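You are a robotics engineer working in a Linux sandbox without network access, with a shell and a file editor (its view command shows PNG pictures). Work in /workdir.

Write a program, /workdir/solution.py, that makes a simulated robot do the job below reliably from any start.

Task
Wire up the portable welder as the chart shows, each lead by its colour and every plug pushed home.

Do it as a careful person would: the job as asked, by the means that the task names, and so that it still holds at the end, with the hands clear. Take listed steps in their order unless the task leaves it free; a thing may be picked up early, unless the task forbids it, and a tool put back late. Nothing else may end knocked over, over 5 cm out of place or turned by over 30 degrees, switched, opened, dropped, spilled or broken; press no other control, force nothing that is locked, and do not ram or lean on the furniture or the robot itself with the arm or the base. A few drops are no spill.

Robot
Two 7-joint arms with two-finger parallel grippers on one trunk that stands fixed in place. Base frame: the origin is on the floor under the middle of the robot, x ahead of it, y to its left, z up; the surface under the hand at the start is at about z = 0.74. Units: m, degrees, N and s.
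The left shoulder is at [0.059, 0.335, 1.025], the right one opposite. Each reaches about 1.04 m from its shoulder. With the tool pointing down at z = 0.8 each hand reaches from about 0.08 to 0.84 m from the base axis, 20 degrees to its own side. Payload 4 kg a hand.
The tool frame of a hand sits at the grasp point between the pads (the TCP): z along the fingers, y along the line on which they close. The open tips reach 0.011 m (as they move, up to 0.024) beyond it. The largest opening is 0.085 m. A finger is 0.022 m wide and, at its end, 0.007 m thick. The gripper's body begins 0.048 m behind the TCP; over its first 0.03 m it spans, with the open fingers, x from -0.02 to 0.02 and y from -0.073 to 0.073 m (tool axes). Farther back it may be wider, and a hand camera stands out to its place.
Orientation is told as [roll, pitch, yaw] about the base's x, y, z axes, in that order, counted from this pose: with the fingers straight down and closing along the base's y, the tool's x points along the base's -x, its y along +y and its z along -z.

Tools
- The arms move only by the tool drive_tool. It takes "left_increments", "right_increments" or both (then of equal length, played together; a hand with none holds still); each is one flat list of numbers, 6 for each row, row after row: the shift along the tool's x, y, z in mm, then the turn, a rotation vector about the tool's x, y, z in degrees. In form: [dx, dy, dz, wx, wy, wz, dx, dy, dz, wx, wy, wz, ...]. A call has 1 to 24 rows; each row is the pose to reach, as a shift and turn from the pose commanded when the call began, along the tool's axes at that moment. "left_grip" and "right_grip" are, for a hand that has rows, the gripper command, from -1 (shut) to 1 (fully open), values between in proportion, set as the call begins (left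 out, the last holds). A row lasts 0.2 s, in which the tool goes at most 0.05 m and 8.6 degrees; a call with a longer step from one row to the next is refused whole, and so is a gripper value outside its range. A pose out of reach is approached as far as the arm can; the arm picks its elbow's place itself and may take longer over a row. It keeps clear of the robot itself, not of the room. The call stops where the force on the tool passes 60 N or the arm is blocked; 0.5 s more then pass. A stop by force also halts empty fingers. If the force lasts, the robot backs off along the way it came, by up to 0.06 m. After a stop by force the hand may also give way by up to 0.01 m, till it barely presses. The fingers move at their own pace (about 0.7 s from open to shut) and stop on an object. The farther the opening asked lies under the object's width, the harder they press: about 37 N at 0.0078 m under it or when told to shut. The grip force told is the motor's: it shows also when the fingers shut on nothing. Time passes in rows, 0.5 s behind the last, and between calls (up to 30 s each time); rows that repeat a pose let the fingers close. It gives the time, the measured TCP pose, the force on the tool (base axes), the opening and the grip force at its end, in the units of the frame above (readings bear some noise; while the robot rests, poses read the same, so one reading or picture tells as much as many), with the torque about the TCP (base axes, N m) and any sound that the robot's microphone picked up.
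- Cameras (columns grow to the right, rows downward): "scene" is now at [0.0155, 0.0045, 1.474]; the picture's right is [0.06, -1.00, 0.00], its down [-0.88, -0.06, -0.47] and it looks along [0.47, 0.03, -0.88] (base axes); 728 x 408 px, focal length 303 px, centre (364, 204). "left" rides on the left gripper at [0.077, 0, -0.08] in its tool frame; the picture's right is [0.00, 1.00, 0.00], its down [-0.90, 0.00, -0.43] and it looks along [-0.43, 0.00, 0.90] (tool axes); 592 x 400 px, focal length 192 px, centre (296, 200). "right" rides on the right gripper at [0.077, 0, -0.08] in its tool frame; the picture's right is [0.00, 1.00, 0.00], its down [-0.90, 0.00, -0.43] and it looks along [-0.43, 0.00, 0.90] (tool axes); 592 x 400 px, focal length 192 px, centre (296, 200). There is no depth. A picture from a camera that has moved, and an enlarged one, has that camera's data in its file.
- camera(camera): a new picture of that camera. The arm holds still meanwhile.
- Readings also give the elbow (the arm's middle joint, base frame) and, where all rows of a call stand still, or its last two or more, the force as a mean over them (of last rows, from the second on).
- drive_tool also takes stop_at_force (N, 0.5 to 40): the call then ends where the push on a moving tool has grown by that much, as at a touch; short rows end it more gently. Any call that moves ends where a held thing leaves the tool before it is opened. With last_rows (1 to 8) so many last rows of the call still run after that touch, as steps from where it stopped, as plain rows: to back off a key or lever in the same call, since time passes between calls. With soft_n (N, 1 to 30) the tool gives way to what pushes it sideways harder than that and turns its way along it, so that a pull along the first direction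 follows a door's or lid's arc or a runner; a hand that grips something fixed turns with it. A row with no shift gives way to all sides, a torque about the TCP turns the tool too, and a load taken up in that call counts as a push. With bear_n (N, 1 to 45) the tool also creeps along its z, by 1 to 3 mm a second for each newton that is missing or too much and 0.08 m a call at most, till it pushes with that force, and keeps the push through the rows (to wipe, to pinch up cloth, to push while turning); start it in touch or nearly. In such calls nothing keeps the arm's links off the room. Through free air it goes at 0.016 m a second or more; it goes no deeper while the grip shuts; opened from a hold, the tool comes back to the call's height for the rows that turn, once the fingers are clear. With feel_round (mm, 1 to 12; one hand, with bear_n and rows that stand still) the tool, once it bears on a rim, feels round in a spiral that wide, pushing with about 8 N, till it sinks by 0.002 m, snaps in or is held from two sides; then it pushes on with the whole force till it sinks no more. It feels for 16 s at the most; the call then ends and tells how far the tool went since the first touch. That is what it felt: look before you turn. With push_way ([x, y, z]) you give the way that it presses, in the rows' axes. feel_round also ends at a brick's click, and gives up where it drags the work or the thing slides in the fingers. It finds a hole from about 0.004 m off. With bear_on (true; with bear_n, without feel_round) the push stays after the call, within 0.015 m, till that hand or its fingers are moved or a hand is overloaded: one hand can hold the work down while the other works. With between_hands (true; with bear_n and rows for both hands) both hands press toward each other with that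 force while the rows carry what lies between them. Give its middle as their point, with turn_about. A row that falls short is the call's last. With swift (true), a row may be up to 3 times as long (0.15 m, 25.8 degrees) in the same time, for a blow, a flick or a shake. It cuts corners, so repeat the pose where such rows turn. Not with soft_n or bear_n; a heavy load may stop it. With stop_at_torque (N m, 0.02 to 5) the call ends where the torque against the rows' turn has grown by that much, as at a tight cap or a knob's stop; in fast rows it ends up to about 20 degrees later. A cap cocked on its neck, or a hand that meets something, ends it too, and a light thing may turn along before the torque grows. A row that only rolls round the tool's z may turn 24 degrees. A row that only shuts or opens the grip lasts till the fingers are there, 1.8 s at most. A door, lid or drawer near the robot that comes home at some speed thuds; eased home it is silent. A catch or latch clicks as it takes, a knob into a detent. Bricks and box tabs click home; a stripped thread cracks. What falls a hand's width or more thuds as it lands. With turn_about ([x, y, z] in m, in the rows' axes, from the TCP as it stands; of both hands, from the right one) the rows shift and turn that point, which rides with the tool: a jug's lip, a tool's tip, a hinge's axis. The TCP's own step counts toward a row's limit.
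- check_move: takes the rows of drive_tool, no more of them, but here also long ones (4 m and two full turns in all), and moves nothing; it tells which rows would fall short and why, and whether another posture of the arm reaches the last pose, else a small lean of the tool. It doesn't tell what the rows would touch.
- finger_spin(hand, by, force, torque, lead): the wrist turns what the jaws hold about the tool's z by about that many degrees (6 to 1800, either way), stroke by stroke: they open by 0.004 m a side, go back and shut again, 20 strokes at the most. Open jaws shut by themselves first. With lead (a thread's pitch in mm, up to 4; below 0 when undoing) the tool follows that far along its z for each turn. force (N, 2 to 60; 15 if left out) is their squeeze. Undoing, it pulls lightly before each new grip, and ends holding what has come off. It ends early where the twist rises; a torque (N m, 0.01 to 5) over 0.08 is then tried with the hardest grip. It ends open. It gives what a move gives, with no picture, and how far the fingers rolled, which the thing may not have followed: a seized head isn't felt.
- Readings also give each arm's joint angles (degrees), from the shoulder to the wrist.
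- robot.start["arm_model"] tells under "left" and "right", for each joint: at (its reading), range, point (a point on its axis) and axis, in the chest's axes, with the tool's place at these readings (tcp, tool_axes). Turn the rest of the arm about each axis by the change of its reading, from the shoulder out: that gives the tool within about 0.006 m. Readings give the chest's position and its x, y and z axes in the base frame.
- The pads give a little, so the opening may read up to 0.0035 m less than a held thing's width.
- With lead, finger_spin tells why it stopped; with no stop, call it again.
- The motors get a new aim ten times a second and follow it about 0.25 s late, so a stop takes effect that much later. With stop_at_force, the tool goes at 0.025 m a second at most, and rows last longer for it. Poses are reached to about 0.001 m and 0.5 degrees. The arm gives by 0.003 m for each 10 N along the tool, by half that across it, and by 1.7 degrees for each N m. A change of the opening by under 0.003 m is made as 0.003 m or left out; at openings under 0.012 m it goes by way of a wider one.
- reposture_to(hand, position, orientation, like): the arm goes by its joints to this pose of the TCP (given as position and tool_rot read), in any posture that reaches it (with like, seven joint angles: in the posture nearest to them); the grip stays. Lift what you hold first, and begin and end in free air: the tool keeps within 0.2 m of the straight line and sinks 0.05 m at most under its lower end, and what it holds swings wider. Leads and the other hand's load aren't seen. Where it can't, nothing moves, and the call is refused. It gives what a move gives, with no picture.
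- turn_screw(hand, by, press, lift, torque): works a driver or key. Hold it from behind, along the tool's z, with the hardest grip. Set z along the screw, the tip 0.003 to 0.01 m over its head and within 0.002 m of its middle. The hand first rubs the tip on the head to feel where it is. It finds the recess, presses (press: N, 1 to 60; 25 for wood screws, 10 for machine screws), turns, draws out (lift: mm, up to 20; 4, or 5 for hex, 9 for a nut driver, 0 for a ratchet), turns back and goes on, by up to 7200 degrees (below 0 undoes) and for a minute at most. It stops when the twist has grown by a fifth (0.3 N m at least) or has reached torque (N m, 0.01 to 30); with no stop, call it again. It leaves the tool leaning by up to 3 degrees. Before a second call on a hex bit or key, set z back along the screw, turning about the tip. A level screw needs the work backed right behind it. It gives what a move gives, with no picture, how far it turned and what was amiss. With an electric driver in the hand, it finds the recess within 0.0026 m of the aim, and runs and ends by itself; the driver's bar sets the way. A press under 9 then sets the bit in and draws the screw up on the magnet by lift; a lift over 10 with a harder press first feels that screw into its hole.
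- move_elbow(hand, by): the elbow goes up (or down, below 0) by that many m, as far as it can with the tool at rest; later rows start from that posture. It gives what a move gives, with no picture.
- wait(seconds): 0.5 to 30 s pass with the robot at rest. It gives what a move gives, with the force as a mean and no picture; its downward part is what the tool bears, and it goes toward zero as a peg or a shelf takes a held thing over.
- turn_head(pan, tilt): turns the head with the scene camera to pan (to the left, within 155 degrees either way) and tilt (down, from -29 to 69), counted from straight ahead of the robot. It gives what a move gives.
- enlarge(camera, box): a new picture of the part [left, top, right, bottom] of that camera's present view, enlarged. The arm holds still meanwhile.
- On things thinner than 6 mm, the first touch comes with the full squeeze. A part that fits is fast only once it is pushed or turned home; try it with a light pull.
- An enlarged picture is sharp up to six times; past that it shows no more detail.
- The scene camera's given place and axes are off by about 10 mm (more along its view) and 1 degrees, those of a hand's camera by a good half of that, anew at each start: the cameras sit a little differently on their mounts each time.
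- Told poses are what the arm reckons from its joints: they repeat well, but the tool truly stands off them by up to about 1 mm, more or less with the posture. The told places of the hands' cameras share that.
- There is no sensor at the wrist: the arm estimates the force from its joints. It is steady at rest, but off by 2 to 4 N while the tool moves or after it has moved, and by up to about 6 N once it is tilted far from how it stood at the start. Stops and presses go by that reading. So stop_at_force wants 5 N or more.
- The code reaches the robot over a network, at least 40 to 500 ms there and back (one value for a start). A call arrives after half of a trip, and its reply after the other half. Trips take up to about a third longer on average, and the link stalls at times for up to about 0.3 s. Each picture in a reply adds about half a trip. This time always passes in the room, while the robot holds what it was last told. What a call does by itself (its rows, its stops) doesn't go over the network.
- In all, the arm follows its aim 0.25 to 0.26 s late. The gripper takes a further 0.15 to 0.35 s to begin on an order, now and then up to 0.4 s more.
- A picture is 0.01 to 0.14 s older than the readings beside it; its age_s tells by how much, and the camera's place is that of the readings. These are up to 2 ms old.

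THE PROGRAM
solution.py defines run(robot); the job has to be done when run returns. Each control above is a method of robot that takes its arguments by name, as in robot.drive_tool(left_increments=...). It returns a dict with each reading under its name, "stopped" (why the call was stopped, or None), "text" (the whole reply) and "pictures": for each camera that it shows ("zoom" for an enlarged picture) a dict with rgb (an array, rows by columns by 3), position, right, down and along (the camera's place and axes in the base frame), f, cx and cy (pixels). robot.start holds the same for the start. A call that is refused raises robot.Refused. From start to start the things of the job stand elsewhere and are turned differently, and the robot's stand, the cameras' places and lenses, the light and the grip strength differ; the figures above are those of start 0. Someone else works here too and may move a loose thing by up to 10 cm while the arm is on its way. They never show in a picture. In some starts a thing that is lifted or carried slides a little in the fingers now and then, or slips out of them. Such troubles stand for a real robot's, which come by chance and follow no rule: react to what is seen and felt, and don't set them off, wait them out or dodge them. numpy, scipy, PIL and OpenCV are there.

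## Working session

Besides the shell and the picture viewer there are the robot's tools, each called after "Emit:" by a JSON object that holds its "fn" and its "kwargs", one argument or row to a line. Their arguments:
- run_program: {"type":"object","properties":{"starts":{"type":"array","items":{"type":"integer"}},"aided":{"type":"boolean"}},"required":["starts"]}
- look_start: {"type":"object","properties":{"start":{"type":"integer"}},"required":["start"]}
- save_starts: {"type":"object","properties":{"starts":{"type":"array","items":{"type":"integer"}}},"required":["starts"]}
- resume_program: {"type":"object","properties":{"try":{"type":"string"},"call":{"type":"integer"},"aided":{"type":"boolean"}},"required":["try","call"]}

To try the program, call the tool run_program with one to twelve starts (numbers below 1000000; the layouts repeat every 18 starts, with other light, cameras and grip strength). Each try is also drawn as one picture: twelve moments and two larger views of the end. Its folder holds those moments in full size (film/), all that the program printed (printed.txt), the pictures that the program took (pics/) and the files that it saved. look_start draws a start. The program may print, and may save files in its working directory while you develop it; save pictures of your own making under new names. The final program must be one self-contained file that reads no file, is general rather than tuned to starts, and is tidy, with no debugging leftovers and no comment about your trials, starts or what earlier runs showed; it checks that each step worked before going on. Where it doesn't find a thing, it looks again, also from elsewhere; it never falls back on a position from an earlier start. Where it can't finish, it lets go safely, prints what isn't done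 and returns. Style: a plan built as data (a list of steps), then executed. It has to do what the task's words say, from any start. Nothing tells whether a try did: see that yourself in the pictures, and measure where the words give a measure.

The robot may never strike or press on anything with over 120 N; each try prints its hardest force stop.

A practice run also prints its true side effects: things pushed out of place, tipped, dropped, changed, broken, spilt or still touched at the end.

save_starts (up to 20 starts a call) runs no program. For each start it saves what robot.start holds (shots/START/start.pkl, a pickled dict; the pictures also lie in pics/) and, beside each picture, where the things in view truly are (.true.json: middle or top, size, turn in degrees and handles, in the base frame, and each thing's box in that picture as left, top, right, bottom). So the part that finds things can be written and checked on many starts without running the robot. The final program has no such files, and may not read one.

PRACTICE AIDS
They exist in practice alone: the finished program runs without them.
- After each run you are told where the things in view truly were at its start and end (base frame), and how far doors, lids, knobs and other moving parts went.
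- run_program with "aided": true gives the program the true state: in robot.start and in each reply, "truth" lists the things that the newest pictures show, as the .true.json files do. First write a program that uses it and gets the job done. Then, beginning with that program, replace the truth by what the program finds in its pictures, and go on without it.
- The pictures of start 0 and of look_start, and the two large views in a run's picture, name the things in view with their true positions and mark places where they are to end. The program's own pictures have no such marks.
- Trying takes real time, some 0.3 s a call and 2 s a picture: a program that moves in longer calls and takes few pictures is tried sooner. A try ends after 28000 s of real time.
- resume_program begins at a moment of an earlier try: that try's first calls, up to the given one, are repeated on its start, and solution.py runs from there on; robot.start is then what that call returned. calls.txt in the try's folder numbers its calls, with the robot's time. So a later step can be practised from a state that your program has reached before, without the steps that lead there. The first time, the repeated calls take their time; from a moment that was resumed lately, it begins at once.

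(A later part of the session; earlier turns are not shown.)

```bash
cd /workdir/dev; cat p2b.py p3.py
```

```text
# ---------------------------------------------------------------- the bench

def nearest_point(rays):
    """The point nearest to the rays (place, way), and its greatest distance from one of them."""
    flats = [np.eye(3) - np.outer(way, way) for _, way in rays]
    point = np.linalg.lstsq(sum(flats), sum(flat @ place for flat, (place, _) in zip(flats, rays)), rcond=None)[0]
    return point, max(np.linalg.norm(flat @ (point - place)) for flat, (place, _) in zip(flats, rays))


def device_sockets(views, row, table):
    """Sockets off the welder that two cameras or more see: a list of (place, [(view, pixel)])."""
    middle = np.r_[row.mean(0)[:2], table + SOCKET_HEIGHT["stylus"]]
    seen = [(view, view.project(place)) for view in views for place in find_sockets(view, middle, 0.16, 0.45, 20)]
    seen = [(view, pixel) for view, pixel in seen
            if np.linalg.norm(view.at_height(pixel, row[0, 2]) - row, axis=1).min() > 0.01]
    groups = []
    for (a, at_a), (b, at_b) in combinations(seen, 2):
        place, miss = nearest_point([a.ray(at_a), b.ray(at_b)])
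        if a.camera != b.camera and miss < 0.004 and abs(place[2] - middle[2]) < 0.02:
            group = [(view, pixel) for view, pixel in seen
                     if np.linalg.norm(view.project(place) - pixel) * view.pixel_size(place) < 0.005]
            groups.append((nearest_point([view.ray(pixel) for view, pixel in group])[0], group))
    kept = []
    for place, group in sorted(groups, key=lambda g: -len(g[1])):
        if all(np.linalg.norm(place - other) > 0.04 for other, _ in kept):
            kept.append((place, group))
    return kept


def name_devices(found, table):
    """Which socket is whose: told by its height, and the earth block from the stylus stand by its copper plate."""
    def copper(place, group):
        shares = []
        for view, _ in group:
            plate = view.project(plane_grid(np.r_[place[:2], table + 0.012] + [0.02, 0, 0], 0.05, 0.035, 0.004))
            hue, saturation, _ = cv2.split(cv2.cvtColor(view.read(plate), cv2.COLOR_RGB2HSV))
            shares.append(np.mean((np.abs(hue - 20) < 14) & (saturation > 0.45)))
        return np.mean(shares)

    names = list(PIN_L)
    cost = np.array([[abs(place[2] - table - SOCKET_HEIGHT[name]) / 0.006 + ((copper(place, group) > 0.2) != (name == "earth"))
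                      for place, group in found] for name in names]).reshape(len(names), -1)
    return {names[i]: found[k] for i, k in zip(*linear_sum_assignment(np.minimum(cost, 1.0))) if cost[i, k] < 1}


def row_yaw(row):
    return np.arctan2(*(row[0] - row[-1])[1::-1]) - np.pi / 2


def device_yaw(views, device, socket, near):
    """The way, near the given one, in which the edges of the device's top run back from its front."""
    front, back, half, height = BLOCKS[device][0]
    yaws, scores = near + rad(np.arange(-45, 46, 2)), []
    for yaw in yaws:
        ahead, aside = level(yaw), level(yaw + np.pi / 2)
        top = socket + UP * (height - SOCKET_HEIGHT[device])
        edges = [(top + s * half * aside + np.outer(np.linspace(front, back, 14), ahead), aside) for s in (-1, 1)]
        edges += [(top + x * ahead + np.outer(np.linspace(-half, half, 14), aside), ahead) for x in (front, back)]
        score = 0.0
        for view in views:
            for line, normal in edges:
                pixels = view.project(line + np.multiply.outer([-0.004, -0.002, 0, 0.002, 0.004], normal)[:, None])
                shade = np.log(view.read(pixels) + 25)
                steps = np.clip(shade[2:] - shade[:-2], -0.25, 0.25) * view.inside(pixels[2])[:, None]
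                score += np.linalg.norm(steps.mean(1), axis=-1).max()
        scores.append(score)
    return yaws[np.argmax(scores)]


def read_chart(view):
    """The chart as {colour: (number of the welder's socket from the left, device)}, or None."""
    hue, saturation, value = cv2.split(cv2.cvtColor(cv2.blur(view.rgb, (3, 3)).astype(np.float32), cv2.COLOR_RGB2HSV))
    paper = cv2.blur(((saturation < 0.3) & (value > 0.62 * np.percentile(value, 95))).astype(np.float32), (41, 41))
    ends = {}
    for colour in HUE:
        mask = cv2.morphologyEx((view.likeness(colour) > 0.5).astype(np.uint8), cv2.MORPH_CLOSE, np.ones((3, 3)))
        pixels, widths = view.blobs(colour)
        pixels = [p for p in pixels if paper[int(p[1]), int(p[0])] > 0.3][:6]
        ends[colour] = [(a, b) for a, b in permutations(pixels, 2) if b[1] - a[1] > 25]
    best = (0.08, None)
    for choice in product(*ends.values()):
        dots = np.array(choice)
        orders = np.argsort(dots[..., 0], axis=0)
        rows = [dots[orders[:, k], k] for k in (0, 1)]
        uneven = max(np.abs(r - np.linspace(r[0], r[3], 4)).max() / (np.linalg.norm(r[3] - r[0]) + 1e-6) for r in rows)
        if uneven < best[0]:
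            ranks = np.argsort(orders, axis=0)
            best = (uneven, {colour: (int(top), CHART_DEVICES[bottom]) for colour, (top, bottom) in zip(ends, ranks)})
    return best[1]


class Bench:
    """What is known of the table and of the things on it. A socket is named (device, number from the left)."""

    def __init__(self, table, sockets, yaws):
        self.table, self.sockets, self.yaws = table, sockets, yaws
        self.filled, self.proud, self.loose, self.cords = {}, set(), [], {}

    def middle(self, device):
        return np.mean([place for (name, _), place in self.sockets.items() if name == device], axis=0)

    def seated(self, socket, colour):
        return Plug(colour, self.sockets[socket] + UP * BODY_L / 2, -UP)

    def other_cords(self, colour):
        return finely(cord for other, cords in self.cords.items() if other != colour for cord in cords)

    def device_room(self, points):
        """How far the points are from the devices and the chart."""
        room = np.full(points.shape[:-1], np.inf)
        for device, blocks in BLOCKS.items():
            local = (points - np.r_[self.middle(device)[:2], self.table]) @ turn(UP * self.yaws[device])
            for front, back, half, height in blocks:
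                out = np.abs(local - [(front + back) / 2, 0, 0]) - [(back - front) / 2, half, height]
                room = np.minimum(room, np.linalg.norm(np.maximum(out, 0), axis=-1) + np.minimum(out.max(-1), 0))
        return room

    def room(self, points, but=None):
        """How far the points are from the devices, the chart and the plugs other than but."""
        room = self.device_room(points)
        for plug in [self.seated(*item) for item in self.filled.items()] + [p for p in self.loose if p is not but]:
            along = np.clip((points - plug.centre) @ plug.way, -0.016, 0.016)
            room = np.minimum(room, np.linalg.norm(points - plug.at(along), axis=-1) - BODY_R)
        return room


def standing_plug(views, plug):
    """An upright plug near this one, fitted to the pictures that show it; and how many of them agree with it."""
    near = [view for view in views if resemblance(view, plug.colour, plug.centre[None], plug.way[None])[0] > 0.1]
    plug, shares = fit_plug(near, plug, spread=(np.eye(3) / 0.003, np.eye(3) / 0.02))
    return plug, np.sum(shares > 0.5)


def signs_of(views, bench, socket, reach):
    """Where, within reach of its known place, the socket or the plug in it shows: rows of a place and its votes."""
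    known = bench.sockets[socket]
    if socket in bench.filled:
        colour, grid = bench.filled[socket], plane_grid(known, reach, reach, 0.002)
        votes = sum(view.coloured(grid + UP * height, colour) for view in views for height in (0.007, 0.014, 0.021))
        votes = cv2.GaussianBlur(votes, (0, 0), 2.0)
        peaks = grid[(votes == cv2.dilate(votes, np.ones((11, 11)))) & (votes > 3.5)]
        fits = [standing_plug(views, Plug(colour, peak + UP * BODY_L / 2, -UP)) for peak in peaks]
        signs = [(*plug.centre[:2], known[2], count) for plug, count in fits if abs(plug.at(BODY_L / 2)[2] - known[2]) < 0.004]
    else:
        rings = [ring for view in views for ring in find_sockets(view, known, reach, reach, 10)]
        signs = [(*ring, np.sum(np.linalg.norm(rings - ring, axis=1) < 0.003)) for ring in rings]
    others = [place for other, place in bench.sockets.items() if other[0] != socket[0]]
    signs = np.reshape(signs, (-1, 4))
    return signs[(signs[:, 3] > 0) & (cdist(signs[:, :3], others) > 0.02).all(1)]


def find_again(views, bench, device):
    """Look for the device by its sockets and the plugs in them. Tells whether it has moved, and notes where to."""
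    sockets = [socket for socket in bench.sockets if socket[0] == device]
    known = np.array([bench.sockets[socket] for socket in sockets])
    yaws = rad(np.arange(-40, 40.1, 0.5)) if len(sockets) > 1 else np.zeros(1)
    for reach in (0.008, 0.13):
        signs = [signs_of(views, bench, socket, reach) for socket in sockets]
        tried = [known[None]] + [sign[:3] + (known - known[i]) @ turn(-yaws[:, None] * UP) for i in range(len(sockets)) for sign in signs[i]]
        tried = np.concatenate(tried)
        support = np.stack([(np.minimum(rows[:, 3], 2) * np.exp(-(cdist(tried[:, i], rows[:, :3]) / 0.004) ** 2)).max(1, initial=0)
                            for i, rows in enumerate(signs)], 1)
        moved = np.linalg.norm(tried - known, axis=2).max(1)
        best = np.argmax(np.sqrt(support).sum(1) - 2 * moved)
        if support[best].min() > 0.5:
            break
    if moved[best] < 0.002 or support[best].sum() < (0.7 if moved[best] < 0.012 else 1.3) * np.sqrt(len(sockets)):
        return False
    bench.sockets.update(zip(sockets, tried[best]))
    bench.yaws[device] = row_yaw(tried[best]) if len(sockets) > 1 else device_yaw(views, device, tried[best, 0], bench.yaws[device])
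    return True


def has_come_out(views, bench, socket):
    """Whether a socket that had a plug shows its hole again."""
    place = bench.sockets[socket]
    body = place + np.outer([0.007, 0.014, 0.021], UP)
    return (np.median([view.coloured(body, bench.filled[socket]).mean() for view in views]) < 0.2
            and views[0].coloured(body, bench.filled[socket]).max() < 0.3 and ring_centre(views[0], place) is not None)


# ---------------------------------------------------------------- the robot

class Arm:
    """One arm's readings and moves. A pose is a pair: the TCP's position and the tool's axes."""

    def __init__(self, rig, name):
        self.rig, self.name, self.side = rig, name, SIDE[name]
        start = rig.robot.start
        self.chain = Chain(start["arm_model"][name], np.array(start["chest position"]))
        self.shoulder = self.chain.points[1]
        (place, camera_axes), (position, axes) = View(start["pictures"][name], name, rig.mounts).told, self.pose
        self.seat = axes.T @ (place - position), axes.T @ camera_axes

    def reading(self, name):
        return np.array(self.rig.state[f"{self.name}_{name}"])

    @property
    def pose(self):
        axes = Rot.from_euler("xyz", self.reading("tool_rot"), degrees=True).as_matrix() @ TOOL_DOWN
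        return set_right((self.reading("position"), axes), self.hinges, self.rig.mounts[self.name][6:])

    @property
    def hinges(self):
        return np.array(self.chain.forward(self.joints[None])[2:])[:, 0]

    @property
    def joints(self):
        return rad(self.reading("joint angles"))

    @property
    def holds_plug(self):
        return 0.0105 < self.reading("gripper_width") < 0.016

    def pose_in(self, view):
        """The tool's pose at the moment of a picture of its own camera."""
        place, axes = set_right(view.told, view.hinges, self.rig.mounts[self.name][6:])
        return place - axes @ self.seat[1].T @ self.seat[0], axes @ self.seat[1].T

    def rows(self, base, poses):
        rows = [np.r_[1000 * base[1].T @ (p - base[0]), Rot.from_matrix(base[1].T @ axes).as_rotvec(degrees=True)]
                for p, axes in poses]
        return {f"{self.name}_increments": np.ravel(rows).tolist()}

    def move(self, *waypoints, opening=None, step=0.04, swing=8.0, rest=2, **options):
        """Go through the waypoints in straight lines. Gives why the robot stopped, or None."""
        poses = [self.pose]
        for waypoint in waypoints:
            poses += between(poses[-1], waypoint, step, swing)
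        poses += poses[-1:] * rest
        if opening is not None:
            options[f"{self.name}_grip"] = float(np.clip(2 * opening / 0.085 - 1, -1, 1))
        for first in range(1, len(poses), 24):
            stopped = self.rig.call("drive_tool", **self.rows(poses[first - 1], poses[first:first + 24]), **options)
            if stopped:
                return stopped
        return None

    def shift(self, by, **options):
        position, axes = self.pose
        return self.move((position + by, axes), **options)

    def go(self, *waypoints, **options):
        """A move through free air, which has to arrive."""
        stopped = self.move(*waypoints, **options)
        if stopped or not self.is_at(waypoints[-1]):
            raise Trouble(f"the {self.name} hand did not get where it was sent: {stopped or 'it fell short'}")

    def is_at(self, pose, within=0.006):
        position, axes = self.pose
        return np.linalg.norm(position - pose[0]) < within and Rot.from_matrix(axes.T @ pose[1]).magnitude() < rad(3)

    def can_go(self, *waypoints):
        poses = [self.pose]
        for waypoint in waypoints:
            poses += between(poses[-1], waypoint, 1.0, 60.0)
        try:
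            return "fall short" not in self.rig.robot.check_move(**self.rows(poses[0], poses[1:]))["text"]
        except self.rig.robot.Refused:
            return False

    def reposture(self, pose, like):
        """Go to the pose by the joints, in the posture nearest to like. Tells whether it got there."""
        orientation = Rot.from_matrix(pose[1] @ TOOL_DOWN).as_euler("xyz", degrees=True)
        try:
            self.rig.call("reposture_to", hand=self.name, position=pose[0].tolist(), orientation=orientation.tolist(),
                          like=np.degrees(like).tolist())
        except self.rig.robot.Refused:
            return False
        return self.is_at(pose)


class Rig:
    """The robot as a whole: its newest readings, its arms and its cameras."""

    def __init__(self, robot):
        self.robot, self.state, self.heard = robot, robot.start, ""
        self.mounts = {camera: 0 * MOUNT_SPREAD for camera in ("scene",) + HANDS}
        self.scene = robot.start["pictures"]["scene"]
        self.arms = {name: Arm(self, name) for name in HANDS}

    def call(self, tool, **arguments):
        self.state = getattr(self.robot, tool)(**arguments)
        self.heard += " " + str(self.state.get("heard", ""))
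        return self.state["stopped"]

    def turn_head(self, pan, tilt):
        self.call("turn_head", pan=pan, tilt=tilt)
        self.scene = self.robot.camera(camera="scene")["pictures"]["scene"]

    def look(self, camera, point, focal):
        """A new picture round the point, enlarged to about that focal length in pixels."""
        whole = View(self.scene if camera == "scene" else self.robot.start["pictures"][camera], camera, self.mounts)
        hinges = whole.hinges
        if camera != "scene":
            arm = self.arms[camera]
            (position, axes), hinges = arm.pose, arm.hinges
            whole.told = position + axes @ arm.seat[0], axes @ arm.seat[1]
        size = np.array(whole.rgb.shape[1::-1], float)
        half = size / 2 / np.clip(focal / whole.f, 1.05, 6.0)
        middle = np.clip(whole.project(np.asarray(point)), half, size - half)
        box = np.round(np.r_[middle - half, middle + half]).astype(int).tolist()
        return View(self.robot.enlarge(camera=camera, box=box)["pictures"]["zoom"], camera, self.mounts, hinges)
```

```bash
cd /workdir/dev; cat p4.py
```

```text
# ---------------------------------------------------------------- planning

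def hand_balls(opening):
    """Balls that cover the hand in its tool frame: their middles and radii. The first 12 are the fingers."""
    w = opening / 2
    fours = [(0.007, w + 0.0035, 0.020, 0.004), (0.005, w + 0.0065, 0.009, 0.007), (0.005, w + 0.008, -0.004, 0.008),
             (0.008, w + 0.018, -0.022, 0.012), (0.005, w + 0.028, -0.043, 0.015), (0.004, 0.048, -0.066, 0.016)]
    balls = [(a * x, b * y, z, r) for x, y, z, r in fours for a in (-1, 1) for b in (-1, 1)]
    balls += [(x, b * y, z, r) for b in (-1, 1)
              for x, y, z, r in ((-0.04, 0.012, -0.102, 0.016), (-0.04, 0.012, -0.125, 0.016), (0.055, 0.025, -0.16, 0.025))]
    balls += [(0.075, 0, -0.095, 0.024), (0, 0, -0.09, 0.04)] + [(0, 0, z, 0.047) for z in (-0.13, -0.18, -0.23, -0.28)]
    return np.array(balls)[:, :3], np.array(balls)[:, 3]


def hand_room(bench, poses, opening, but=None):
    """The least gap, over the poses, between the hand and the things on the bench."""
    middles, radii = hand_balls(opening)
    points = np.array([position + middles @ axes.T for position, axes in poses])
    return min((bench.room(points, but) - radii).min(), (points[:, 12:, 2] - radii[12:]).min() - bench.table)


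def backed_off(pose, by):
    return pose[0] - by * pose[1][:, 2], pose[1]


def raised(pose, by):
    return pose[0] + by * UP, pose[1]


@dataclass
class Grasp:
    """How the open hand stands round a plug, or a piece of cord that is a length away from its plug, before it shuts."""
    plug: Plug
    style: tuple
    pose: tuple
    opening: float
    to_table: bool
    cost: float
    length: float = 0.0


def grip_axes(way, slant, roll):
    """The tool's axes with the fingers at that angle to way, rolled round it from above; and the side they come to."""
    first, second = across(way)
    inward, slant = np.cos(rad(roll)) * second + np.sin(rad(roll)) * first, rad(slant)
    x, z = np.cos(slant) * inward - np.sin(slant) * way, np.sin(slant) * inward + np.cos(slant) * way
    return np.stack([x, np.cross(z, x), z], 1), inward


def make_grasp(bench, plug, style, radius=BODY_R):
    """The grasp of that style on a plug, or on a piece of cord given as one; None if it has no room.

    A style is the angle from the fingers to the pin, the roll round the plug's axis and the opening.
    """
    (axes, inward), opening = grip_axes(plug.way, *style[:2]), style[2]
    tips = np.array([(a * PAD_HALF, b * (opening / 2 + 0.007), PAD_END) for a in (-1, 1) for b in (-1, 1)]) @ axes.T
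    position = plug.at(0.007 - tips[0] @ plug.way) + inward * (0.010 - tips[2] @ inward)
    sunk = bench.table + 0.0008 - (position + tips)[:, 2].min()
    lift = max(sunk, 0) / max(-inward[2], 0.05)
    if axes[2, 2] > -0.25 or abs(axes[2, 1]) > 0.8 or lift > 0.010 - 0.44 * radius:
        return None
    pose = (position - inward * lift, axes)
    room = hand_room(bench, [backed_off(pose, by) for by in (0, 0.015, 0.03, 0.06)], opening, plug)
    if room < 0.002:
        return None
    cords = np.abs((bench.other_cords(plug.colour) - pose[0]) @ axes - [0, 0, PAD_END - 0.02])
    caught = np.clip((np.array([PAD_HALF + 0.004, opening / 2 + 0.010, 0.024]) - cords).min(1) / 0.004, 0, 1)
    cost = (abs(style[0] - 78) / 25 + np.degrees(abs(np.arcsin(axes[2, 1]))) / 30 + (0.03 - opening) * 60
            + min(max(lift - 0.004, 0) * 500, 1.5) + max(0.01 - room, 0) * 150 + 3 * caught.max(initial=0))
    return Grasp(plug, style, pose, opening, sunk > 0, cost)


def best_grasps(grasps):
    return sorted((grasp for grasp in grasps if grasp), key=lambda grasp: grasp.cost)


def grasps_for(bench, plug):
    """The grasps in which the plug can be seen well and pushed home."""
    return best_grasps(make_grasp(bench, plug, style) for style in product((78, 70), ROLLS, (0.03, 0.022)))


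def pinches_for(bench, plug, cord):
    """The grasps, on the plug or on its cord, that will do to pull it elsewhere."""
    grasps = [make_grasp(bench, plug, style) for style in product((90, 70, 55, 40), ROLLS, (0.03, 0.022))]
    for k, sign in product(range(7, min(len(cord) - 1, 36), 2), (1, -1)):
        piece = Plug(plug.colour, cord[k], sign * unit(cord[k - 1] - cord[k + 1]))
        for grasp in best_grasps(make_grasp(bench, piece, style, CORD_R) for style in product((90, 70, 50), ROLLS, (0.03,)))[:1]:
            grasp.cost, grasp.length = grasp.cost + 15 * k * CORD_STEP, sign * k * CORD_STEP
            grasps.append(grasp)
    return best_grasps(grasps)


def upright(way):
    """The least turn that points way straight down."""
    return unit(np.cross(way, -UP)) * np.arccos(np.clip(-way[2], -1, 1))


def holding(held, centre, axes):
    """The tool's pose with these axes that has the held plug's middle at centre."""
    return centre - axes @ held.centre, axes


def carry_poses(bench, start, held, socket, pin, style):
    """The way from start to a lookout beside the socket, and on from there until the plug is home.

    A style is the azimuth in which the fingers point at the end, the whole turns added and the extra height.
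    """
    heading, turns, extra = style
    pitch, place = upright(start[1] @ held.way), bench.sockets[socket]
    fingers = turn(pitch) @ start[1][:, 2]
    yaw = (heading - np.arctan2(fingers[1], fingers[0]) + np.pi) % (2 * np.pi) - np.pi
    yaw -= turns * 2 * np.pi * np.sign(yaw)
    begin, over = held.carried_to(start).centre, place + UP * (BODY_L / 2 + pin + 0.025)
    lookout = over - 0.06 * level(heading) + 0.065 * np.sign(begin[1] - place[1]) * level(heading + np.pi / 2)
    lookout[2] = max(lookout[2], bench.table + 0.10) + extra / 2
    poses = [holding(held, begin + t * (lookout - begin) + UP * extra * np.sin(np.pi * t),
                     turn(UP * yaw * t) @ turn(pitch * t) @ start[1]) for t in np.linspace(0, 1, 16)[1:]]
    closing = (over - 0.05 * level(heading), over, place + UP * BODY_L / 2)
    return poses + [holding(held, centre, poses[-1][1]) for centre in closing]


def carry_options(bench, start, held, socket, pin):
    """The ways to the socket on which the hand and the plug meet nothing: a list of (cost, poses)."""
    options = []
    for offset, whole in product((0, 12, -12, 24, -24, 38, -38, 55, -55), (0, 1)):
        for extra in (0.0, 0.04, 0.09):
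            style = (bench.yaws[socket[0]] + rad(offset), whole, extra)
            poses = carry_poses(bench, start, held, socket, pin, style)
            tips = np.array([held.carried_to(pose).at(BODY_L / 2 + pin) for pose in poses[:-1]])
            passing = min(hand_room(bench, poses[2:-1], 0.014), bench.room(tips).min())
            if passing > 0.012:
                room = hand_room(bench, [backed_off(poses[-1], by) for by in (0, 0.02, 0.05)], 0.024)
                if room > 0.001:
                    cost = abs(offset) / 60 + 1.5 * whole + 8 * extra + max(0.004 - room, 0) * 200
                    options.append((cost, [start] + poses))
                break
    return options


def laying_points(centres, ways, length):
    """Where a cord is held, that far from a plug: with the plug hanging over its place, and with it laid there."""
    return (centres - ways * min(length, 0.03) + UP * (0.025 + 0.9 * length),
            centres - ways * min(length, 0.03 + 0.3 * length) + UP * 0.7 * max(length - 0.06, 0))


def laying_poses(bench, grasp, centre, way):
    """Draw what is gripped away from the devices, lift it till the plug hangs over its new place, and lay that down."""
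    held, length = grasp.plug.seen_from(grasp.pose), abs(grasp.length)
    slope = rad(np.clip(600 * (length - 0.04), 0, 50))
    axes, _ = grip_axes((np.cos(slope) * way - np.sin(slope) * UP) * np.sign(grasp.length or 1), grasp.style[0], 0)
    over, end = laying_points(centre, way, length)
    drawn = grasp.plug.centre - 0.03 * level(bench.yaws["welder"]) + 0.02 * UP
    spin = Rot.from_matrix(axes @ grasp.pose[1].T).as_rotvec()
    poses = [holding(held, drawn + t * (over - drawn) + UP * 0.02 * np.sin(np.pi * t), turn(spin * t) @ grasp.pose[1])
             for t in np.linspace(0, 1, 7)]
    last = holding(held, end, axes)
    last = raised(last, max(bench.table + 0.003 - PAD_END * axes[2, 2] + PAD_HALF * abs(axes[2, 0]) - last[0][2], 0))
    return poses + [raised(last, 0.01), last]


def laying_options(bench, grasp, plug):
    """The ways to bring the plug, by that grasp, to a free place before the devices: a list of (cost, poses)."""
    yaw, middle, length = bench.yaws["welder"], np.r_[bench.middle("welder")[:2], bench.table + BODY_R], abs(grasp.length)
    out, aside, azimuth = np.array(list(product((0.11, 0.14, 0.17, 0.20), np.arange(-0.24, 0.25, 0.04), rad(np.arange(0, 360, 30))))).T
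    centres = middle - np.outer(out, level(yaw)) + np.outer(aside, level(yaw + np.pi / 2))
    ways = np.array([level(yaw + angle) for angle in azimuth])
    spots, cords = centres[:, None] + np.array([-0.025, 0, 0.03])[:, None] * ways[:, None], bench.other_cords(plug.colour)
    clutter = np.maximum(0.035 - cdist(spots.reshape(-1, 3), cords).min(1, initial=1), 0).reshape(-1, 3).max(1)
    cramped = np.maximum(0.09 + 0.1 * length - bench.device_room(spots).min(1), 0)
    swing = np.arccos(np.clip(ways @ grasp.plug.way * np.sign(grasp.length or 1), -1, 1))
    travel = np.linalg.norm(centres - plug.centre, axis=1)
    idle = (travel < 0.04) & (ways @ plug.way > 0.8)
    costs = 50 * (clutter + cramped) + 1.5 * np.maximum(np.cos(azimuth), 0) + 4 * travel + 0.6 * swing + 3 * idle
    holds = np.array(laying_points(centres, ways, length))
    costs[(middle - holds[1]) @ level(yaw) > 0.21] = np.inf
    for socket in (socket for socket, colour in bench.filled.items() if colour == plug.colour):
        spans = holds - bench.sockets[socket] - UP * (BODY_L + BOOT_L)
        taut = np.linalg.norm(spans, axis=-1).max(0) > 0.85 * (CORD_L - length) - 0.02
        costs += np.where(taut, np.inf, 1 - (unit(spans[1] * [1, 1, 0]) * ways).sum(1))
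    options = []
    for k in np.argsort(costs)[:60]:
        if np.isfinite(costs[k]) and len(options) < 8:
            poses = laying_poses(bench, grasp, centres[k], ways[k])
            if min(hand_room(bench, poses, 0.014, plug), hand_room(bench, poses[-1:], 0.03, plug)) > 0.002:
                options.append((costs[k], poses))
    return options


def strain(arm, bench, postures, routes):
    """Follow routes of equal length, each from its own posture. Gives a cost for each, infinite where one fails."""
    positions, axes = (np.array([[pose[k] for pose in route] for route in routes]) for k in (0, 1))
    q, cost, other = postures, np.zeros(len(routes)), arm.shoulder[:2] * [1, -1]
    for step in range(positions.shape[1]):
        last, (q, miss, joints) = q, arm.chain.solve(q, positions[:, step], axes[:, step], rounds=4)
        limbs = np.concatenate([np.linspace(joints[:, a], joints[:, b], 4, axis=1) for a, b in ((2, 3), (3, 5), (5, 6))], 1)
        gaps = [np.linalg.norm(limbs[..., :2], axis=-1) - 0.08, bench.room(limbs) - 0.06, limbs[..., 2] - bench.table - 0.06,
                np.linalg.norm(limbs[..., :2] - other, axis=-1) - 0.12]
        gap, margin = np.min(gaps, axis=(0, 2)), arm.chain.margin(q)
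        here = (np.maximum(18 - margin, 0) / 8 + np.maximum(0.05 - gap, 0) * 30
                + np.maximum(np.degrees(np.abs(q - last)).max(1) - 45, 0) / 20 + np.maximum(1.15 - joints[:, 3, 2], 0) * 5)
        cost = np.maximum(cost, np.where((miss > 0.003) | (margin < 3) | (gap < 0), np.inf, here))
    return cost


def entry_pose(arm, bench, grasp):
    """High over the plug, or as near to that as the arm easily reaches: there it may change its posture."""
    position, axes = backed_off(grasp.pose, 0.06)
    position = np.array([min(position[0], bench.middle("welder")[0] - 0.05), position[1], bench.table + 0.32])
    away = (position - arm.shoulder) * [1, 1, 0]
    position -= unit(away) * max(np.linalg.norm(away) - 0.56, 0)
    return position, turn(upright(axes[:, 2])) @ axes


def postures_at(arm, pose):
    """A few elbow-up postures in which the arm reaches the pose."""
    bearing = arm.side * np.degrees(np.arctan2(*(pose[0] - arm.shoulder)[1::-1]))
    seeds = rad([[-bearing - swivel / 2, 25, swivel, 90, 0, 70, roll]
                 for swivel in (-110, -75, -40, 0, 40, 75, 110) for roll in (-120, 0, 120)])
    q, miss, _ = arm.chain.solve(seeds, *pose)
    kept = []
    for posture in q[(miss < 0.001) & (arm.chain.margin(q) > 5)]:
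        if all(np.abs(posture - other).max() > rad(15) for other in kept):
            kept.append(posture)
    return kept


@dataclass
class Route:
    """One arm's whole way with one plug, from the entry pose on: to a socket or, with none, to a better place."""
    cost: float
    arm: object
    posture: np.ndarray
    entry: tuple
    grasp: Grasp
    socket: tuple
    picking: list
    carrying: list


def routes_for(arms, bench, grasp, socket, options, cost=0.0):
    routes = []
    for arm in arms:
        entry = entry_pose(arm, bench, grasp)
        picking = between(entry, backed_off(grasp.pose, 0.06), 0.15, 90) + [grasp.pose]
        tried = [Route(cost + grasp.cost + more, arm, posture, entry, grasp, socket, picking, poses)
                 for posture in postures_at(arm, entry) for more, poses in options]
        if tried:
            strains = strain(arm, bench, np.array([r.posture for r in tried]), [picking + r.carrying for r in tried])
            for route, more in zip(tried, strains):
                route.cost += more
            routes += [route for route in tried if np.isfinite(route.cost)]
    return routes


def plugging_routes(arms, bench, plugs, sockets, pin):
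    """The routes that take one of the plugs to one of the sockets. A plug close to a device had better go first."""
    routes = []
    for plug in plugs:
        cramped = sum(max(0.1 - bench.device_room(other.centre), 0) for other in plugs if other is not plug)
        for grasp, socket in product(grasps_for(bench, plug)[:2], sockets):
            options = carry_options(bench, raised(grasp.pose, LIFT), plug.seen_from(grasp.pose), socket, pin)
            distance = np.linalg.norm(bench.sockets[socket] - plug.centre)
            routes += routes_for(arms, bench, grasp, socket, options, 8 * distance + 50 * cramped)
    return routes


def fetching_routes(arms, bench, plugs):
    routes = []
    for plug in plugs:
        cord = min(bench.cords[plug.colour], key=lambda points: np.linalg.norm(points[0] - plug.centre))
        choices = (routes_for(arms, bench, grasp, None, laying_options(bench, grasp, plug)) for grasp in pinches_for(bench, plug, cord)[:16])
        routes += sum(islice(filter(None, choices), 5), [])
    return routes
```

```bash
cd /workdir/dev; cat p5.py; cat dbg.py
```

```text
# ---------------------------------------------------------------- the job

class Job:
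    """The steps of the plan. Each raises Trouble if it can't confirm its result."""

    def __init__(self, robot):
        self.rig = Rig(robot)
        self.arms = list(self.rig.arms.values())
        self.bench, self.chart, self.views, self.failures = None, None, [], []

    # -- getting ready

    def park(self, arm):
        """Put the open hand aside, where its camera looks along the row of devices."""
        pose = (np.array([0.36, 0.50 * arm.side, 1.08]), tool_axes(90 * arm.side, -10))
        if not (arm.is_at(pose) or arm.reposture(pose, PARKED)):
            arm.move((np.array([0.38, 0.15 * arm.side, 1.10]), turn(upright(arm.pose[1][:, 2])) @ arm.pose[1]))
            if not arm.reposture(pose, PARKED):
                arm.go(pose)
        if arm.reading("gripper_width") < 0.08:
            arm.move(opening=0.085)

    def clear_the_view(self):
        for arm in self.arms:
            position, axes = arm.pose
            arm.move((np.array([0.38, arm.side * max(0.3, arm.side * position[1]), 1.10]), axes))
        for arm in self.arms:
            self.park(arm)
        self.rig.turn_head(pan=0, tilt=57)

    def find_welder(self):
        for x, y in product((0.48, 0.68, 0.3), (0, 0.25, -0.25)):
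            guess = np.array([x, y, ROUGH_TABLE + SOCKET_HEIGHT["welder"]])
            row = socket_row(find_sockets(self.rig.look("scene", guess, 900), guess, 0.2, 0.3))
            if row is not None:
                return row
        raise Trouble("the welder's sockets are not to be seen")

    def measure_bench(self):
        """Look at the sockets with all cameras, and fit the cameras' mounts and the sockets' places together."""
        row = self.find_welder()
        middle = row.mean(0)
        views = [self.rig.look("scene", middle + [0, y, -0.03], 900) for y in (0.15, -0.15)]
        for arm in self.arms:
            views.append(self.rig.look(arm.name, middle + [0, 0.1 * arm.side, -0.03], 450))
            for offset, azimuth, tilt in CALIBRATION_POSES:
                pose = (middle + offset, tool_axes(azimuth * arm.side, tilt))
                if arm.can_go(pose):
                    arm.go(pose)
                    views.append(self.rig.look(arm.name, middle, 260))
            arm.move((middle + [-0.13, 0.1 * arm.side, 0.25], tool_axes(0)))
            self.park(arm)
        rows = [(view, socket_row(find_sockets(view, middle, 0.06, 0.10))) for view in views]
        sightings = [(view, i, view.project(seen[i])) for view, seen in rows if seen is not None for i in range(4)]
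        if any(sum(view.camera == hand for view, _, _ in sightings) < 12 for hand in HANDS):
            raise Trouble("a hand's camera did not see the welder's sockets")
        row, _ = adjust(self.rig.mounts, row, sightings)
        table = row[:, 2].mean() - SOCKET_HEIGHT["welder"]
        devices = name_devices(device_sockets(views, row, table), table)
        if len(devices) < len(PIN_L):
            raise Trouble(f"no socket found on the {', '.join(set(PIN_L) - set(devices))}")
        sightings += [(view, 4 + k, pixel) for k, (_, group) in enumerate(devices.values()) for view, pixel in group]
        places, misses = adjust(self.rig.mounts, np.r_[row, [place for place, _ in devices.values()]], sightings)
        if np.median(misses) > 0.0015:
            raise Trouble("the pictures of the sockets do not agree")
        sockets = dict(zip([("welder", i) for i in range(4)] + [(device, 0) for device in devices], places))
        yaws = {"welder": row_yaw(places[:4])}
        yaws.update({device: device_yaw(views, device, sockets[device, 0], yaws["welder"]) for device in devices})
        self.bench = Bench(np.median([p[2] - SOCKET_HEIGHT[name] for (name, _), p in sockets.items()]), sockets, yaws)
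        note("bench", table=self.bench.table, miss=1000 * np.median(misses), sockets=places[[0, 3, 4, 5, 6, 7], :2].ravel())

    def read_chart(self):
        behind = self.bench.middle("welder") + 0.27 * level(self.bench.yaws["welder"]) + 0.09 * UP
        for aside, focal in ((0, 800), (0, 600), (0.12, 800), (-0.12, 800)):
            self.chart = read_chart(self.rig.look("scene", behind + [0, aside, 0], focal))
            if self.chart:
                note("chart", chart=self.chart)
                return
        raise Trouble("the chart can't be read")

    def survey(self, closer=None):
        """Look over the bench from the head, from both parked hands and, with closer, from that arm's hand nearby."""
        bench = self.bench
        for arm in self.arms:
            self.park(arm)
        middle = bench.middle("welder") + [-0.08, 0, -0.05]
        views = [self.rig.look("scene", middle, 640)]
        views += [self.rig.look(arm.name, middle + [0, 0.1 * arm.side, 0], 420) for arm in self.arms]
        if closer:
            for aside in (0.15, -0.05):
                closer.move((middle + [-0.12, aside * closer.side, 0.27], tool_axes(20 * closer.side, 35)))
                views.append(self.rig.look(closer.name, middle + [0, aside * closer.side, 0], 260))
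            self.park(closer)
        for device in BLOCKS:
            before = bench.middle(device), bench.yaws[device]
            if find_again(views, bench, device):
                note("moved " + device, by=1000 * (bench.middle(device) - before[0]), yaw=np.degrees(bench.yaws[device] - before[1]))
                pass
        for socket in [socket for socket in bench.filled if has_come_out(views, bench, socket)]:
            note("out", socket=socket)
            del bench.filled[socket]
        bench.loose = []
        for colour in HUE:
            plugs = [bench.seated(socket, colour) for socket, owner in bench.filled.items() if owner == colour]
            loose = find_plugs(views, colour, bench.table, plugs)[:2 - len(plugs)] if len(plugs) < 2 else []
            bench.loose += loose
            bench.cords[colour] = [trace_cord(views, plug, bench.table) for plug in plugs + loose]
        self.views = views

    def lead_order(self):
        """The leads' colours: one that lies on another comes before it, else the one nearer to the devices."""
        cords, order = self.bench.cords, []
        rest = sorted(HUE, key=lambda colour: np.mean(self.bench.device_room(finely(cords[colour]))) if cords[colour] else 1)
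        while rest:
            order.append(min(rest, key=lambda lower: sum(lies_on(self.views[0], cords, upper, lower) for upper in rest if upper != lower)))
            rest.remove(order[-1])
        note("order", order=order)
        return order

    # -- one lead

    def sockets_of(self, colour):
        number, device = self.chart[colour]
        return [("welder", number), (device, 0)]

    def connect(self, colour):
        """Put both plugs of the lead into their sockets, looking over the bench after each move."""
        closer = None
        for attempt in range(ATTEMPTS + 1):
            if closer or not self.views:
                self.survey(closer)
            sockets = [socket for socket in self.sockets_of(colour) if socket not in self.bench.filled]
            if not sockets:
                return
            if attempt < ATTEMPTS:
                closer = None
                try:
                    self.follow(self.choose_route(colour, sockets, tolerance=3 + attempt / 2))
                except Trouble as trouble:
                    print(f"{colour} lead: {trouble}")
                    closer = self.arms[attempt % 2] if self.views else None
        raise Trouble(f"the {colour} lead is not connected after {ATTEMPTS} attempts")

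    def choose_route(self, colour, sockets, tolerance):
        """Pick a plug, a grasp and an arm, and bring that arm to the start of a route that it can follow."""
        def cost(route):
            return route.cost + 2 * sum(np.linalg.norm(route.grasp.plug.centre - place) < 0.008 for place in self.failures)

        plugs = [plug for plug in self.bench.loose if plug.colour == colour]
        note("plugs " + colour, **{f"p{i}": np.r_[p.centre, p.way] for i, p in enumerate(plugs)})
        if not plugs:
            raise Trouble("no loose plug is to be seen")
        routes = plugging_routes(self.arms, self.bench, plugs, sockets, PIN_L[self.chart[colour][1]])
        route = self.enter(sorted((r for r in routes if cost(r) - r.cost + r.grasp.cost < tolerance), key=cost))
        route = route or self.enter(sorted(routes + fetching_routes(self.arms, self.bench, plugs), key=cost))
        if not route:
            raise Trouble("no way found to take a plug")
        return route

    def enter(self, routes):
        """The first of the routes that its arm, once at the entry, can follow; None if six have failed."""
        tried = []
        for route in routes:
            arm = route.arm
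            if len(tried) < 6 and sum(arm is a and np.abs(route.posture - q).max() < rad(10) for a, q in tried) < 2:
                tried.append((arm, route.posture))
                for other in self.arms:
                    if other is not arm:
                        self.park(other)
                if arm.reposture(route.entry, route.posture) and arm.can_go(*route.picking, *route.carrying):
                    note("route", arm=arm.name, socket=route.socket, style=route.grasp.style, s=route.grasp.length, at=route.grasp.plug.centre, gcost=route.grasp.cost, cost=route.cost, tried=len(tried))
                    return route
        return None

    def follow(self, route):
        views, self.views = self.views, []
        try:
            route.arm.go(backed_off(route.grasp.pose, 0.06), opening=route.grasp.opening)
            if route.socket:
                self.plug_in(route.arm, self.look_closely(route.arm, route.grasp, views), route.socket)
            else:
                self.fetch(route.arm, route.grasp, route.carrying)
        except Trouble:
            self.failures.append(route.grasp.plug.centre)
            raise
        finally:
            self.withdraw(route.arm)

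    def fetch(self, arm, grasp, poses):
        """Pull a plug that can't be taken well, by its body or its cord, to a better place."""
        close = self.rig.look(arm.name, grasp.plug.centre, 400)
        note("pinch", show=(close, grasp.plug), goal=poses[-1][0])
        if close.coloured(grasp.plug.centre + 0.003 * np.vstack([np.eye(3), -np.eye(3)]), grasp.plug.colour).max() < 0.5:
            raise Trouble("it is not where it was seen")
        self.shut_on(arm, grasp)
        stopped = arm.move(*poses[:-1], step=0.012, swing=6)
        arm.move(poses[-1], step=0.004, stop_at_force=8)
        note("fetched", stopped=stopped, width=1000 * arm.reading("gripper_width"), F=arm.reading("ft_force"))
        arm.move(opening=0.03)
        arm.move(backed_off(arm.pose, 0.04), step=0.015)

    def plug_in(self, arm, grasp, socket):
        pin = PIN_L[self.chart[grasp.plug.colour][1]]
        held = self.take(arm, grasp)
        try:
            arm.go(raised(arm.pose, LIFT), step=0.02)
            for _ in range(3):
                held = self.carry(arm, held, socket, pin)
                if self.find_socket(arm, held, socket, pin) and self.push_in(arm, held, socket, pin):
                    return
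            raise Trouble("the pin does not find the hole")
        except Trouble:
            self.put_back(arm, grasp)
            raise

    def look_closely(self, arm, grasp, views):
        """The grasp, set by a look at the plug from the hand that hovers over it."""
        close = self.rig.look(arm.name, grasp.plug.centre, 700)
        plug, shares = fit_plug([close] + views, grasp.plug, spread=(np.eye(3) / 0.003, np.eye(3) / 0.15))
        ahead, reverse = resemblance(close, plug.colour, np.tile(plug.centre, (2, 1)), np.array([plug.way, -plug.way]))
        note("close", moved=1000 * (plug.centre - grasp.plug.centre), way=plug.way, shares=shares, ahead=ahead, reverse=reverse, show=(close, plug))
        if shares[0] < 0.5 or ahead < max(0.5, reverse):
            raise Trouble("the plug is not where it was seen")
        self.bench.loose = [plug if other is grasp.plug else other for other in self.bench.loose]
        grasps = [g for g in grasps_for(self.bench, plug) if g.pose[1][:, 2] @ grasp.pose[1][:, 2] > 0.9]
        if not grasps:
            raise Trouble("the fingers have no room round the plug")
        return min(grasps, key=lambda g: g.cost - 0.3 * (g.style == grasp.style))

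    def shut_on(self, arm, grasp):
        """Go down to the grasp, feeling for the table, and shut the fingers. Gives the tool's pose."""
        arm.go(backed_off(grasp.pose, 0.03), opening=grasp.opening)
        free = arm.reading("ft_force")
        stopped = arm.move(raised(grasp.pose, -0.002 * grasp.to_table), step=0.004, stop_at_force=8)
        push, short = arm.reading("ft_force") - free, arm.pose[0] - grasp.pose[0]
        note("touch", short=1000 * short, F=push, stopped=bool(stopped))
        if short[2] > 0.0025:
            raise Trouble("the fingers met something on their way down")
        if stopped or push[2] > 2:
            arm.shift(UP * (0.0007 + 0.0003 * max(push[2], 0)))
        pose = arm.pose
        arm.move(opening=0.0)
        note("grip", style=grasp.style, width=1000 * arm.reading("gripper_width"), force=arm.reading("grasp_force"))
        return pose

    def take(self, arm, grasp):
        """Grip the plug. Gives its pose in the tool frame."""
        held = grasp.plug.seen_from(self.shut_on(arm, grasp))
        if not arm.holds_plug:
            arm.move(opening=grasp.opening)
            raise Trouble("the fingers did not shut cleanly on the plug")
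        self.bench.loose = [plug for plug in self.bench.loose if plug.colour != held.colour]
        return Plug(held.colour, held.centre * [1, 0, 1], unit(held.way * [1, 0, 1]))

    def look_in_hand(self, arm, held, pin):
        """Where the plug now sits between the pads."""
        if not arm.holds_plug:
            raise Trouble("the plug has left the fingers")
        view = self.rig.look(arm.name, held.carried_to(arm.pose).at(pin / 2 - 0.005), 820)
        pose = arm.pose_in(view)
        new, support = fit_held(view, pose, held, pin)
        note("held", at=1000 * new.centre, by=1000 * (new.centre - held.centre), slant=np.degrees(np.arctan2(-new.way[0], new.way[2])), wy=new.way[1], support=support, show=(view, new.carried_to(pose)))
        if support < 0.33:
            raise Trouble("the plug can't be made out in the fingers")
        return new

    def carry(self, arm, held, socket, pin):
        """Bring the lifted plug, pin down, to a lookout beside the socket. Gives its pose in the fingers."""
        held = self.look_in_hand(arm, held, pin)
        options = carry_options(self.bench, arm.pose, held, socket, pin)
        strains = strain(arm, self.bench, np.tile(arm.joints, (len(options), 1)), [o[1] for o in options]) if options else []
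        for _, poses in sorted(((min(more, 9) + cost, poses) for more, (cost, poses) in zip(strains, options)), key=lambda o: o[0]):
            if arm.can_go(*poses[1:]):
                arm.go(*poses[1:-3], step=0.025)
                note("carried", q=np.degrees(arm.joints), F=arm.reading("ft_force"))
                return self.look_in_hand(arm, held, pin)
        raise Trouble("the arm can't bring the plug to its socket")

    def find_socket(self, arm, held, socket, pin):
        """Sight the socket from the lookout, and again between the fingers from above it: the two lines cross in it.

        Gives False if its device turns out to stand somewhere else.
        """
        known = self.bench.sockets[socket]
        view = self.rig.look(arm.name, known, 900)
        found = ring_centre(view, known)
        note("socket", off=None if found is None else 1000 * (found - known), show=(view, None))
        if found is not None and np.linalg.norm(found - known) < 0.004:
            self.bench.sockets[socket] = found
        else:
            views = [self.rig.look(camera, known, 700 if camera == "scene" else 330) for camera in self.rig.mounts]
            if find_again(views + [view], self.bench, socket[0]):
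                note("moved " + socket[0], by=1000 * (self.bench.sockets[socket] - known))
                return False
        position, axes = self.over_socket(arm, held, socket, pin + 0.018)
        arm.go((position - 0.05 * unit(axes[:, 2] * [1, 1, 0]), axes), (position, axes), step=0.015)
        above = self.rig.look(arm.name, self.bench.sockets[socket], 900)
        pixel = view.project(self.bench.sockets[socket])
        for height in known[2] + np.array([0, 0.002, -0.002, 0.004, -0.004]):
            hole = ring_centre(above, view.at_height(pixel, height), (HOLE,))
            if hole is not None:
                place, miss = nearest_point([view.ray(pixel), above.ray(above.project(hole))])
                note("hole", off=1000 * (place - known), miss=1000 * miss, show=(above, None))
                height = np.clip(place[2], known[2] - 0.0015, known[2] + 0.0015) if miss < 0.0006 else known[2]
                self.bench.sockets[socket] = above.at_height(above.project(hole), height)
                break
        else:
            note("nohole", show=(above, None))
            pass
        return True

    def over_socket(self, arm, held, socket, height):
        """The pose in which the plug stands upright with its body that high over the socket."""
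        axes = turn(upright(arm.pose[1] @ held.way)) @ arm.pose[1]
        return holding(held, self.bench.sockets[socket] + UP * (BODY_L / 2 + height), axes)

    def line_up(self, arm, held, socket, pin):
        """Bring the pin's tip just over the hole. Gives the plug's pose in the fingers."""
        for _ in range(3):
            held = self.look_in_hand(arm, held, pin)
            before = held.carried_to(arm.pose)
            arm.go(self.over_socket(arm, held, socket, pin + 0.004), step=0.006)
            if np.linalg.norm((before.at(BODY_L / 2 + pin) - self.bench.sockets[socket])[:2]) < 0.004 and before.way[2] < -0.997:
                break
        return held

    def press(self, arm, tip, **options):
        """Bear straight down, yielding about the pin's tip (in the tool frame). Tells whether the plug snapped in."""
        self.rig.heard, before = "", arm.pose
        stopped = arm.move(push_way=(-UP @ arm.pose[1]).tolist(), turn_about=tip.tolist(), **options)
        note("press", heard=self.rig.heard.strip(), went=1000 * (arm.pose[0] - before[0]), F=arm.reading("ft_force"), how=list(options.values()), st=(stopped or "")[28:70])
        return "snap" in self.rig.heard

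    def push_in(self, arm, held, socket, pin):
        """Push the plug home and let it go. Gives False, with the plug lifted clear, if the pin missed the hole."""
        held = self.line_up(arm, held, socket, pin)
        tip = held.at(BODY_L / 2 + pin)
        home = self.press(arm, tip, bear_n=PUSH, feel_round=4) or self.press(arm, tip, bear_n=PUSH, soft_n=3, rest=10)
        if not home:
            with suppress(Trouble):
                held = self.look_in_hand(arm, held, pin)
            if held.carried_to(arm.pose).at(BODY_L / 2 + pin)[2] > self.bench.sockets[socket][2] - 0.003:
                arm.go(raised(arm.pose, 0.04), step=0.01)
                return False
        plug = held.carried_to(arm.pose)
        self.bench.filled[socket] = plug.colour
        arm.move(opening=0.024)
        if not home:
            home = self.press_shoulder(arm, plug, pin)
        if not home:
            self.bench.proud.add(socket)
        arm.move(backed_off(arm.pose, 0.04), step=0.015)
        return True

    def press_shoulder(self, arm, plug, pin):
        """Shut the fingers on the boot and push on the back of the plug's body, where they can't slip."""
        position, axes = arm.pose
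        edge = position + axes @ [-PAD_HALF, 0, PAD_END]
        arm.move(raised(arm.pose, plug.at(-BODY_L / 2 - 0.002)[2] - edge[2]), step=0.01)
        arm.move(opening=0.0)
        tip = plug.seen_from(arm.pose).at(BODY_L / 2 + pin)
        home = any(self.press(arm, tip, bear_n=PUSH + more, soft_n=3, rest=12) for more in (5, 14))
        arm.move(opening=0.024)
        return home

    def put_back(self, arm, grasp):
        """Lay a plug that is still in the fingers down where it was taken."""
        if arm.holds_plug:
            arm.shift(UP * np.clip(self.bench.table + 0.16 - arm.pose[0][2], 0, 0.06))
            arm.move(raised(grasp.pose, LIFT), step=0.025)
            arm.move(raised(grasp.pose, 0.03))
            arm.move(raised(grasp.pose, 0.001), step=0.004, stop_at_force=8)
        arm.move(opening=0.03)

    def withdraw(self, arm):
        """Take the empty hand back and up, out from among the cords."""
        position, axes = backed_off(arm.pose, 0.02)
        high = np.r_[position[:2], max(position[2], self.bench.table + 0.30)]
        arm.move((position, axes), (high, turn(upright(axes[:, 2]) / 2) @ axes), step=0.025)

    def left_undone(self):
        if not self.chart:
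            return ["no lead is connected"]
        return [f"the {colour} plug is not {'home ' * (socket in self.bench.proud)}in the {socket[0]}'s socket"
                for colour in self.chart for socket in self.sockets_of(colour)
                if socket not in self.bench.filled or socket in self.bench.proud]


def execute(job, plan):
    """Carry out the steps in order, each up to three times. Tells whether all of them worked."""
    for name, *arguments in plan:
        for _ in range(3):
            try:
                getattr(job, name)(*arguments)
                break
            except Trouble as trouble:
                print(f"{name}: {trouble}")
        else:
            return False
    return True


def run(robot):
    job = Job(robot)
    if execute(job, [("clear_the_view",), ("measure_bench",), ("read_chart",), ("survey",)]):
        for colour in job.lead_order() * 2:
            try:
                job.connect(colour)
            except Trouble as trouble:
                print(trouble)
    print("Not done: " + "; ".join(job.left_undone()) if job.left_undone() else "Done: all plugs are home.")


import pickle as _pk, sys as _sys, traceback as _tb
_V=[];_SH=[];_LOG=open('log.txt','w');_RIG=[]
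_look=Rig.look
def _look2(self,camera,point,focal):
    got={}
    class _R:
        def __getattr__(_,k): return getattr(rb,k)
        def enlarge(_,**k): got['r']=rb.enlarge(**k); return got['r']
    rb=self.robot; self.robot=_R()
    try: v=_look(self,camera,point,focal)
    finally: self.robot=rb
    v.number=len(_V)
    _V.append(dict(rgb=v.rgb,cam=camera,f=v.f,cx=v.centre[0]+.5,cy=v.centre[1]+.5,position=v.told[0],right=v.told[1][:,0],down=v.told[1][:,1],along=v.told[1][:,2],hinges=v.hinges,point=np.array(point),by=_sys._getframe(1).f_code.co_name,t=self.state['time_s'],mounts={k:m.copy() for k,m in self.mounts.items()},state={k:x for k,x in self.state.items() if k not in('pictures','arm_model','text')},seat={k:a.seat for k,a in self.arms.items()},bench=_bench(),truth=got['r'].get('truth')))
    return v
Rig.look=_look2
_JOB=[]
_ji=Job.__init__
def _ji2(self,robot): _ji(self,robot); _JOB.append(self)
Job.__init__=_ji2
def _bench():
    b=_JOB[-1].bench if _JOB else None
    return b and dict(table=b.table,sockets=dict(b.sockets),yaws=dict(b.yaws),filled=dict(b.filled),loose=[(p.colour,p.centre,p.way) for p in b.loose])
def _f(x):
    if isinstance(x,np.ndarray) and x.ndim: return '['+' '.join(_f(y) for y in x)+']'
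    if isinstance(x,(float,np.floating,np.ndarray)): return ('%.3f' if abs(x)<1 else '%.1f' if abs(x)<30 else '%.0f')%x
    return str(x)
def note(tag,show=None,**k):
    if show:
        v,p=show; _V[v.number].setdefault('show',[]).append((tag,p and (p.colour,p.centre,p.way))); tag+=f' #{v.number}'
    _LOG.write(f"{_JOB[-1].rig.state['time_s']:.0f} {tag} "+' '.join(f'{a}={_f(b)}' for a,b in k.items())+'\n'); _LOG.flush()
_print=print
def print(*a): _print(*a); note('PRINT '+' '.join(map(str,a)))
_run=run
def run(robot):
    try: _run(robot)
    except Exception: _LOG.write(_tb.format_exc()); raise
    finally: _pk.dump(_V,open('views.pkl','wb')); _LOG.flush()
_CL=open('calls.log','w'); _call=Rig.call; _N=[0]
def _call2(self,tool,**k):
    hand=k.get('hand') or ('left' if 'left_increments' in k else 'right'); a=self.arms[hand]; p0,R0=a.pose
    st=_call(self,tool,**k); s=self.state; fr=_sys._getframe(1); names=[]
    while fr and len(names)<5: names.append(fr.f_code.co_name); fr=fr.f_back
    by=[n for n in names if n not in('move','go','shift','reposture')][0]
    inc=np.array(k.get(hand+'_increments',[0]*6)).reshape(-1,6)
    _CL.write(f"{s['time_s']:.1f} {by} {tool[:5]} {hand[0]} n{len(inc)} cmd={_f(np.round(R0@inc[-1,:3],1))} got={_f(np.round(1000*(a.pose[0]-p0),1))} F={s[hand+'_ft_force']} T={s[hand+'_wrist_torque']} w={1000*s[hand+'_gripper_width']:.1f} p={_f(a.pose[0])} q={_f(np.degrees(a.joints))} {s.get('heard','')} {(st or '')[:90]}\n".replace('00 ',' ').replace('00]',']')); _CL.flush()
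    return st
Rig.call=_call2

def _side(job,arm,drop=0.06):
    other=[a for a in job.arms if a is not arm][0]; job.rig.look(other.name,arm.pose[0]-drop*UP,330)
_wd=Job.withdraw
def _wd2(self,arm):
    _side(self,arm,0.0); _wd(self,arm); _side(self,arm,0.12)
Job.withdraw=_wd2
```

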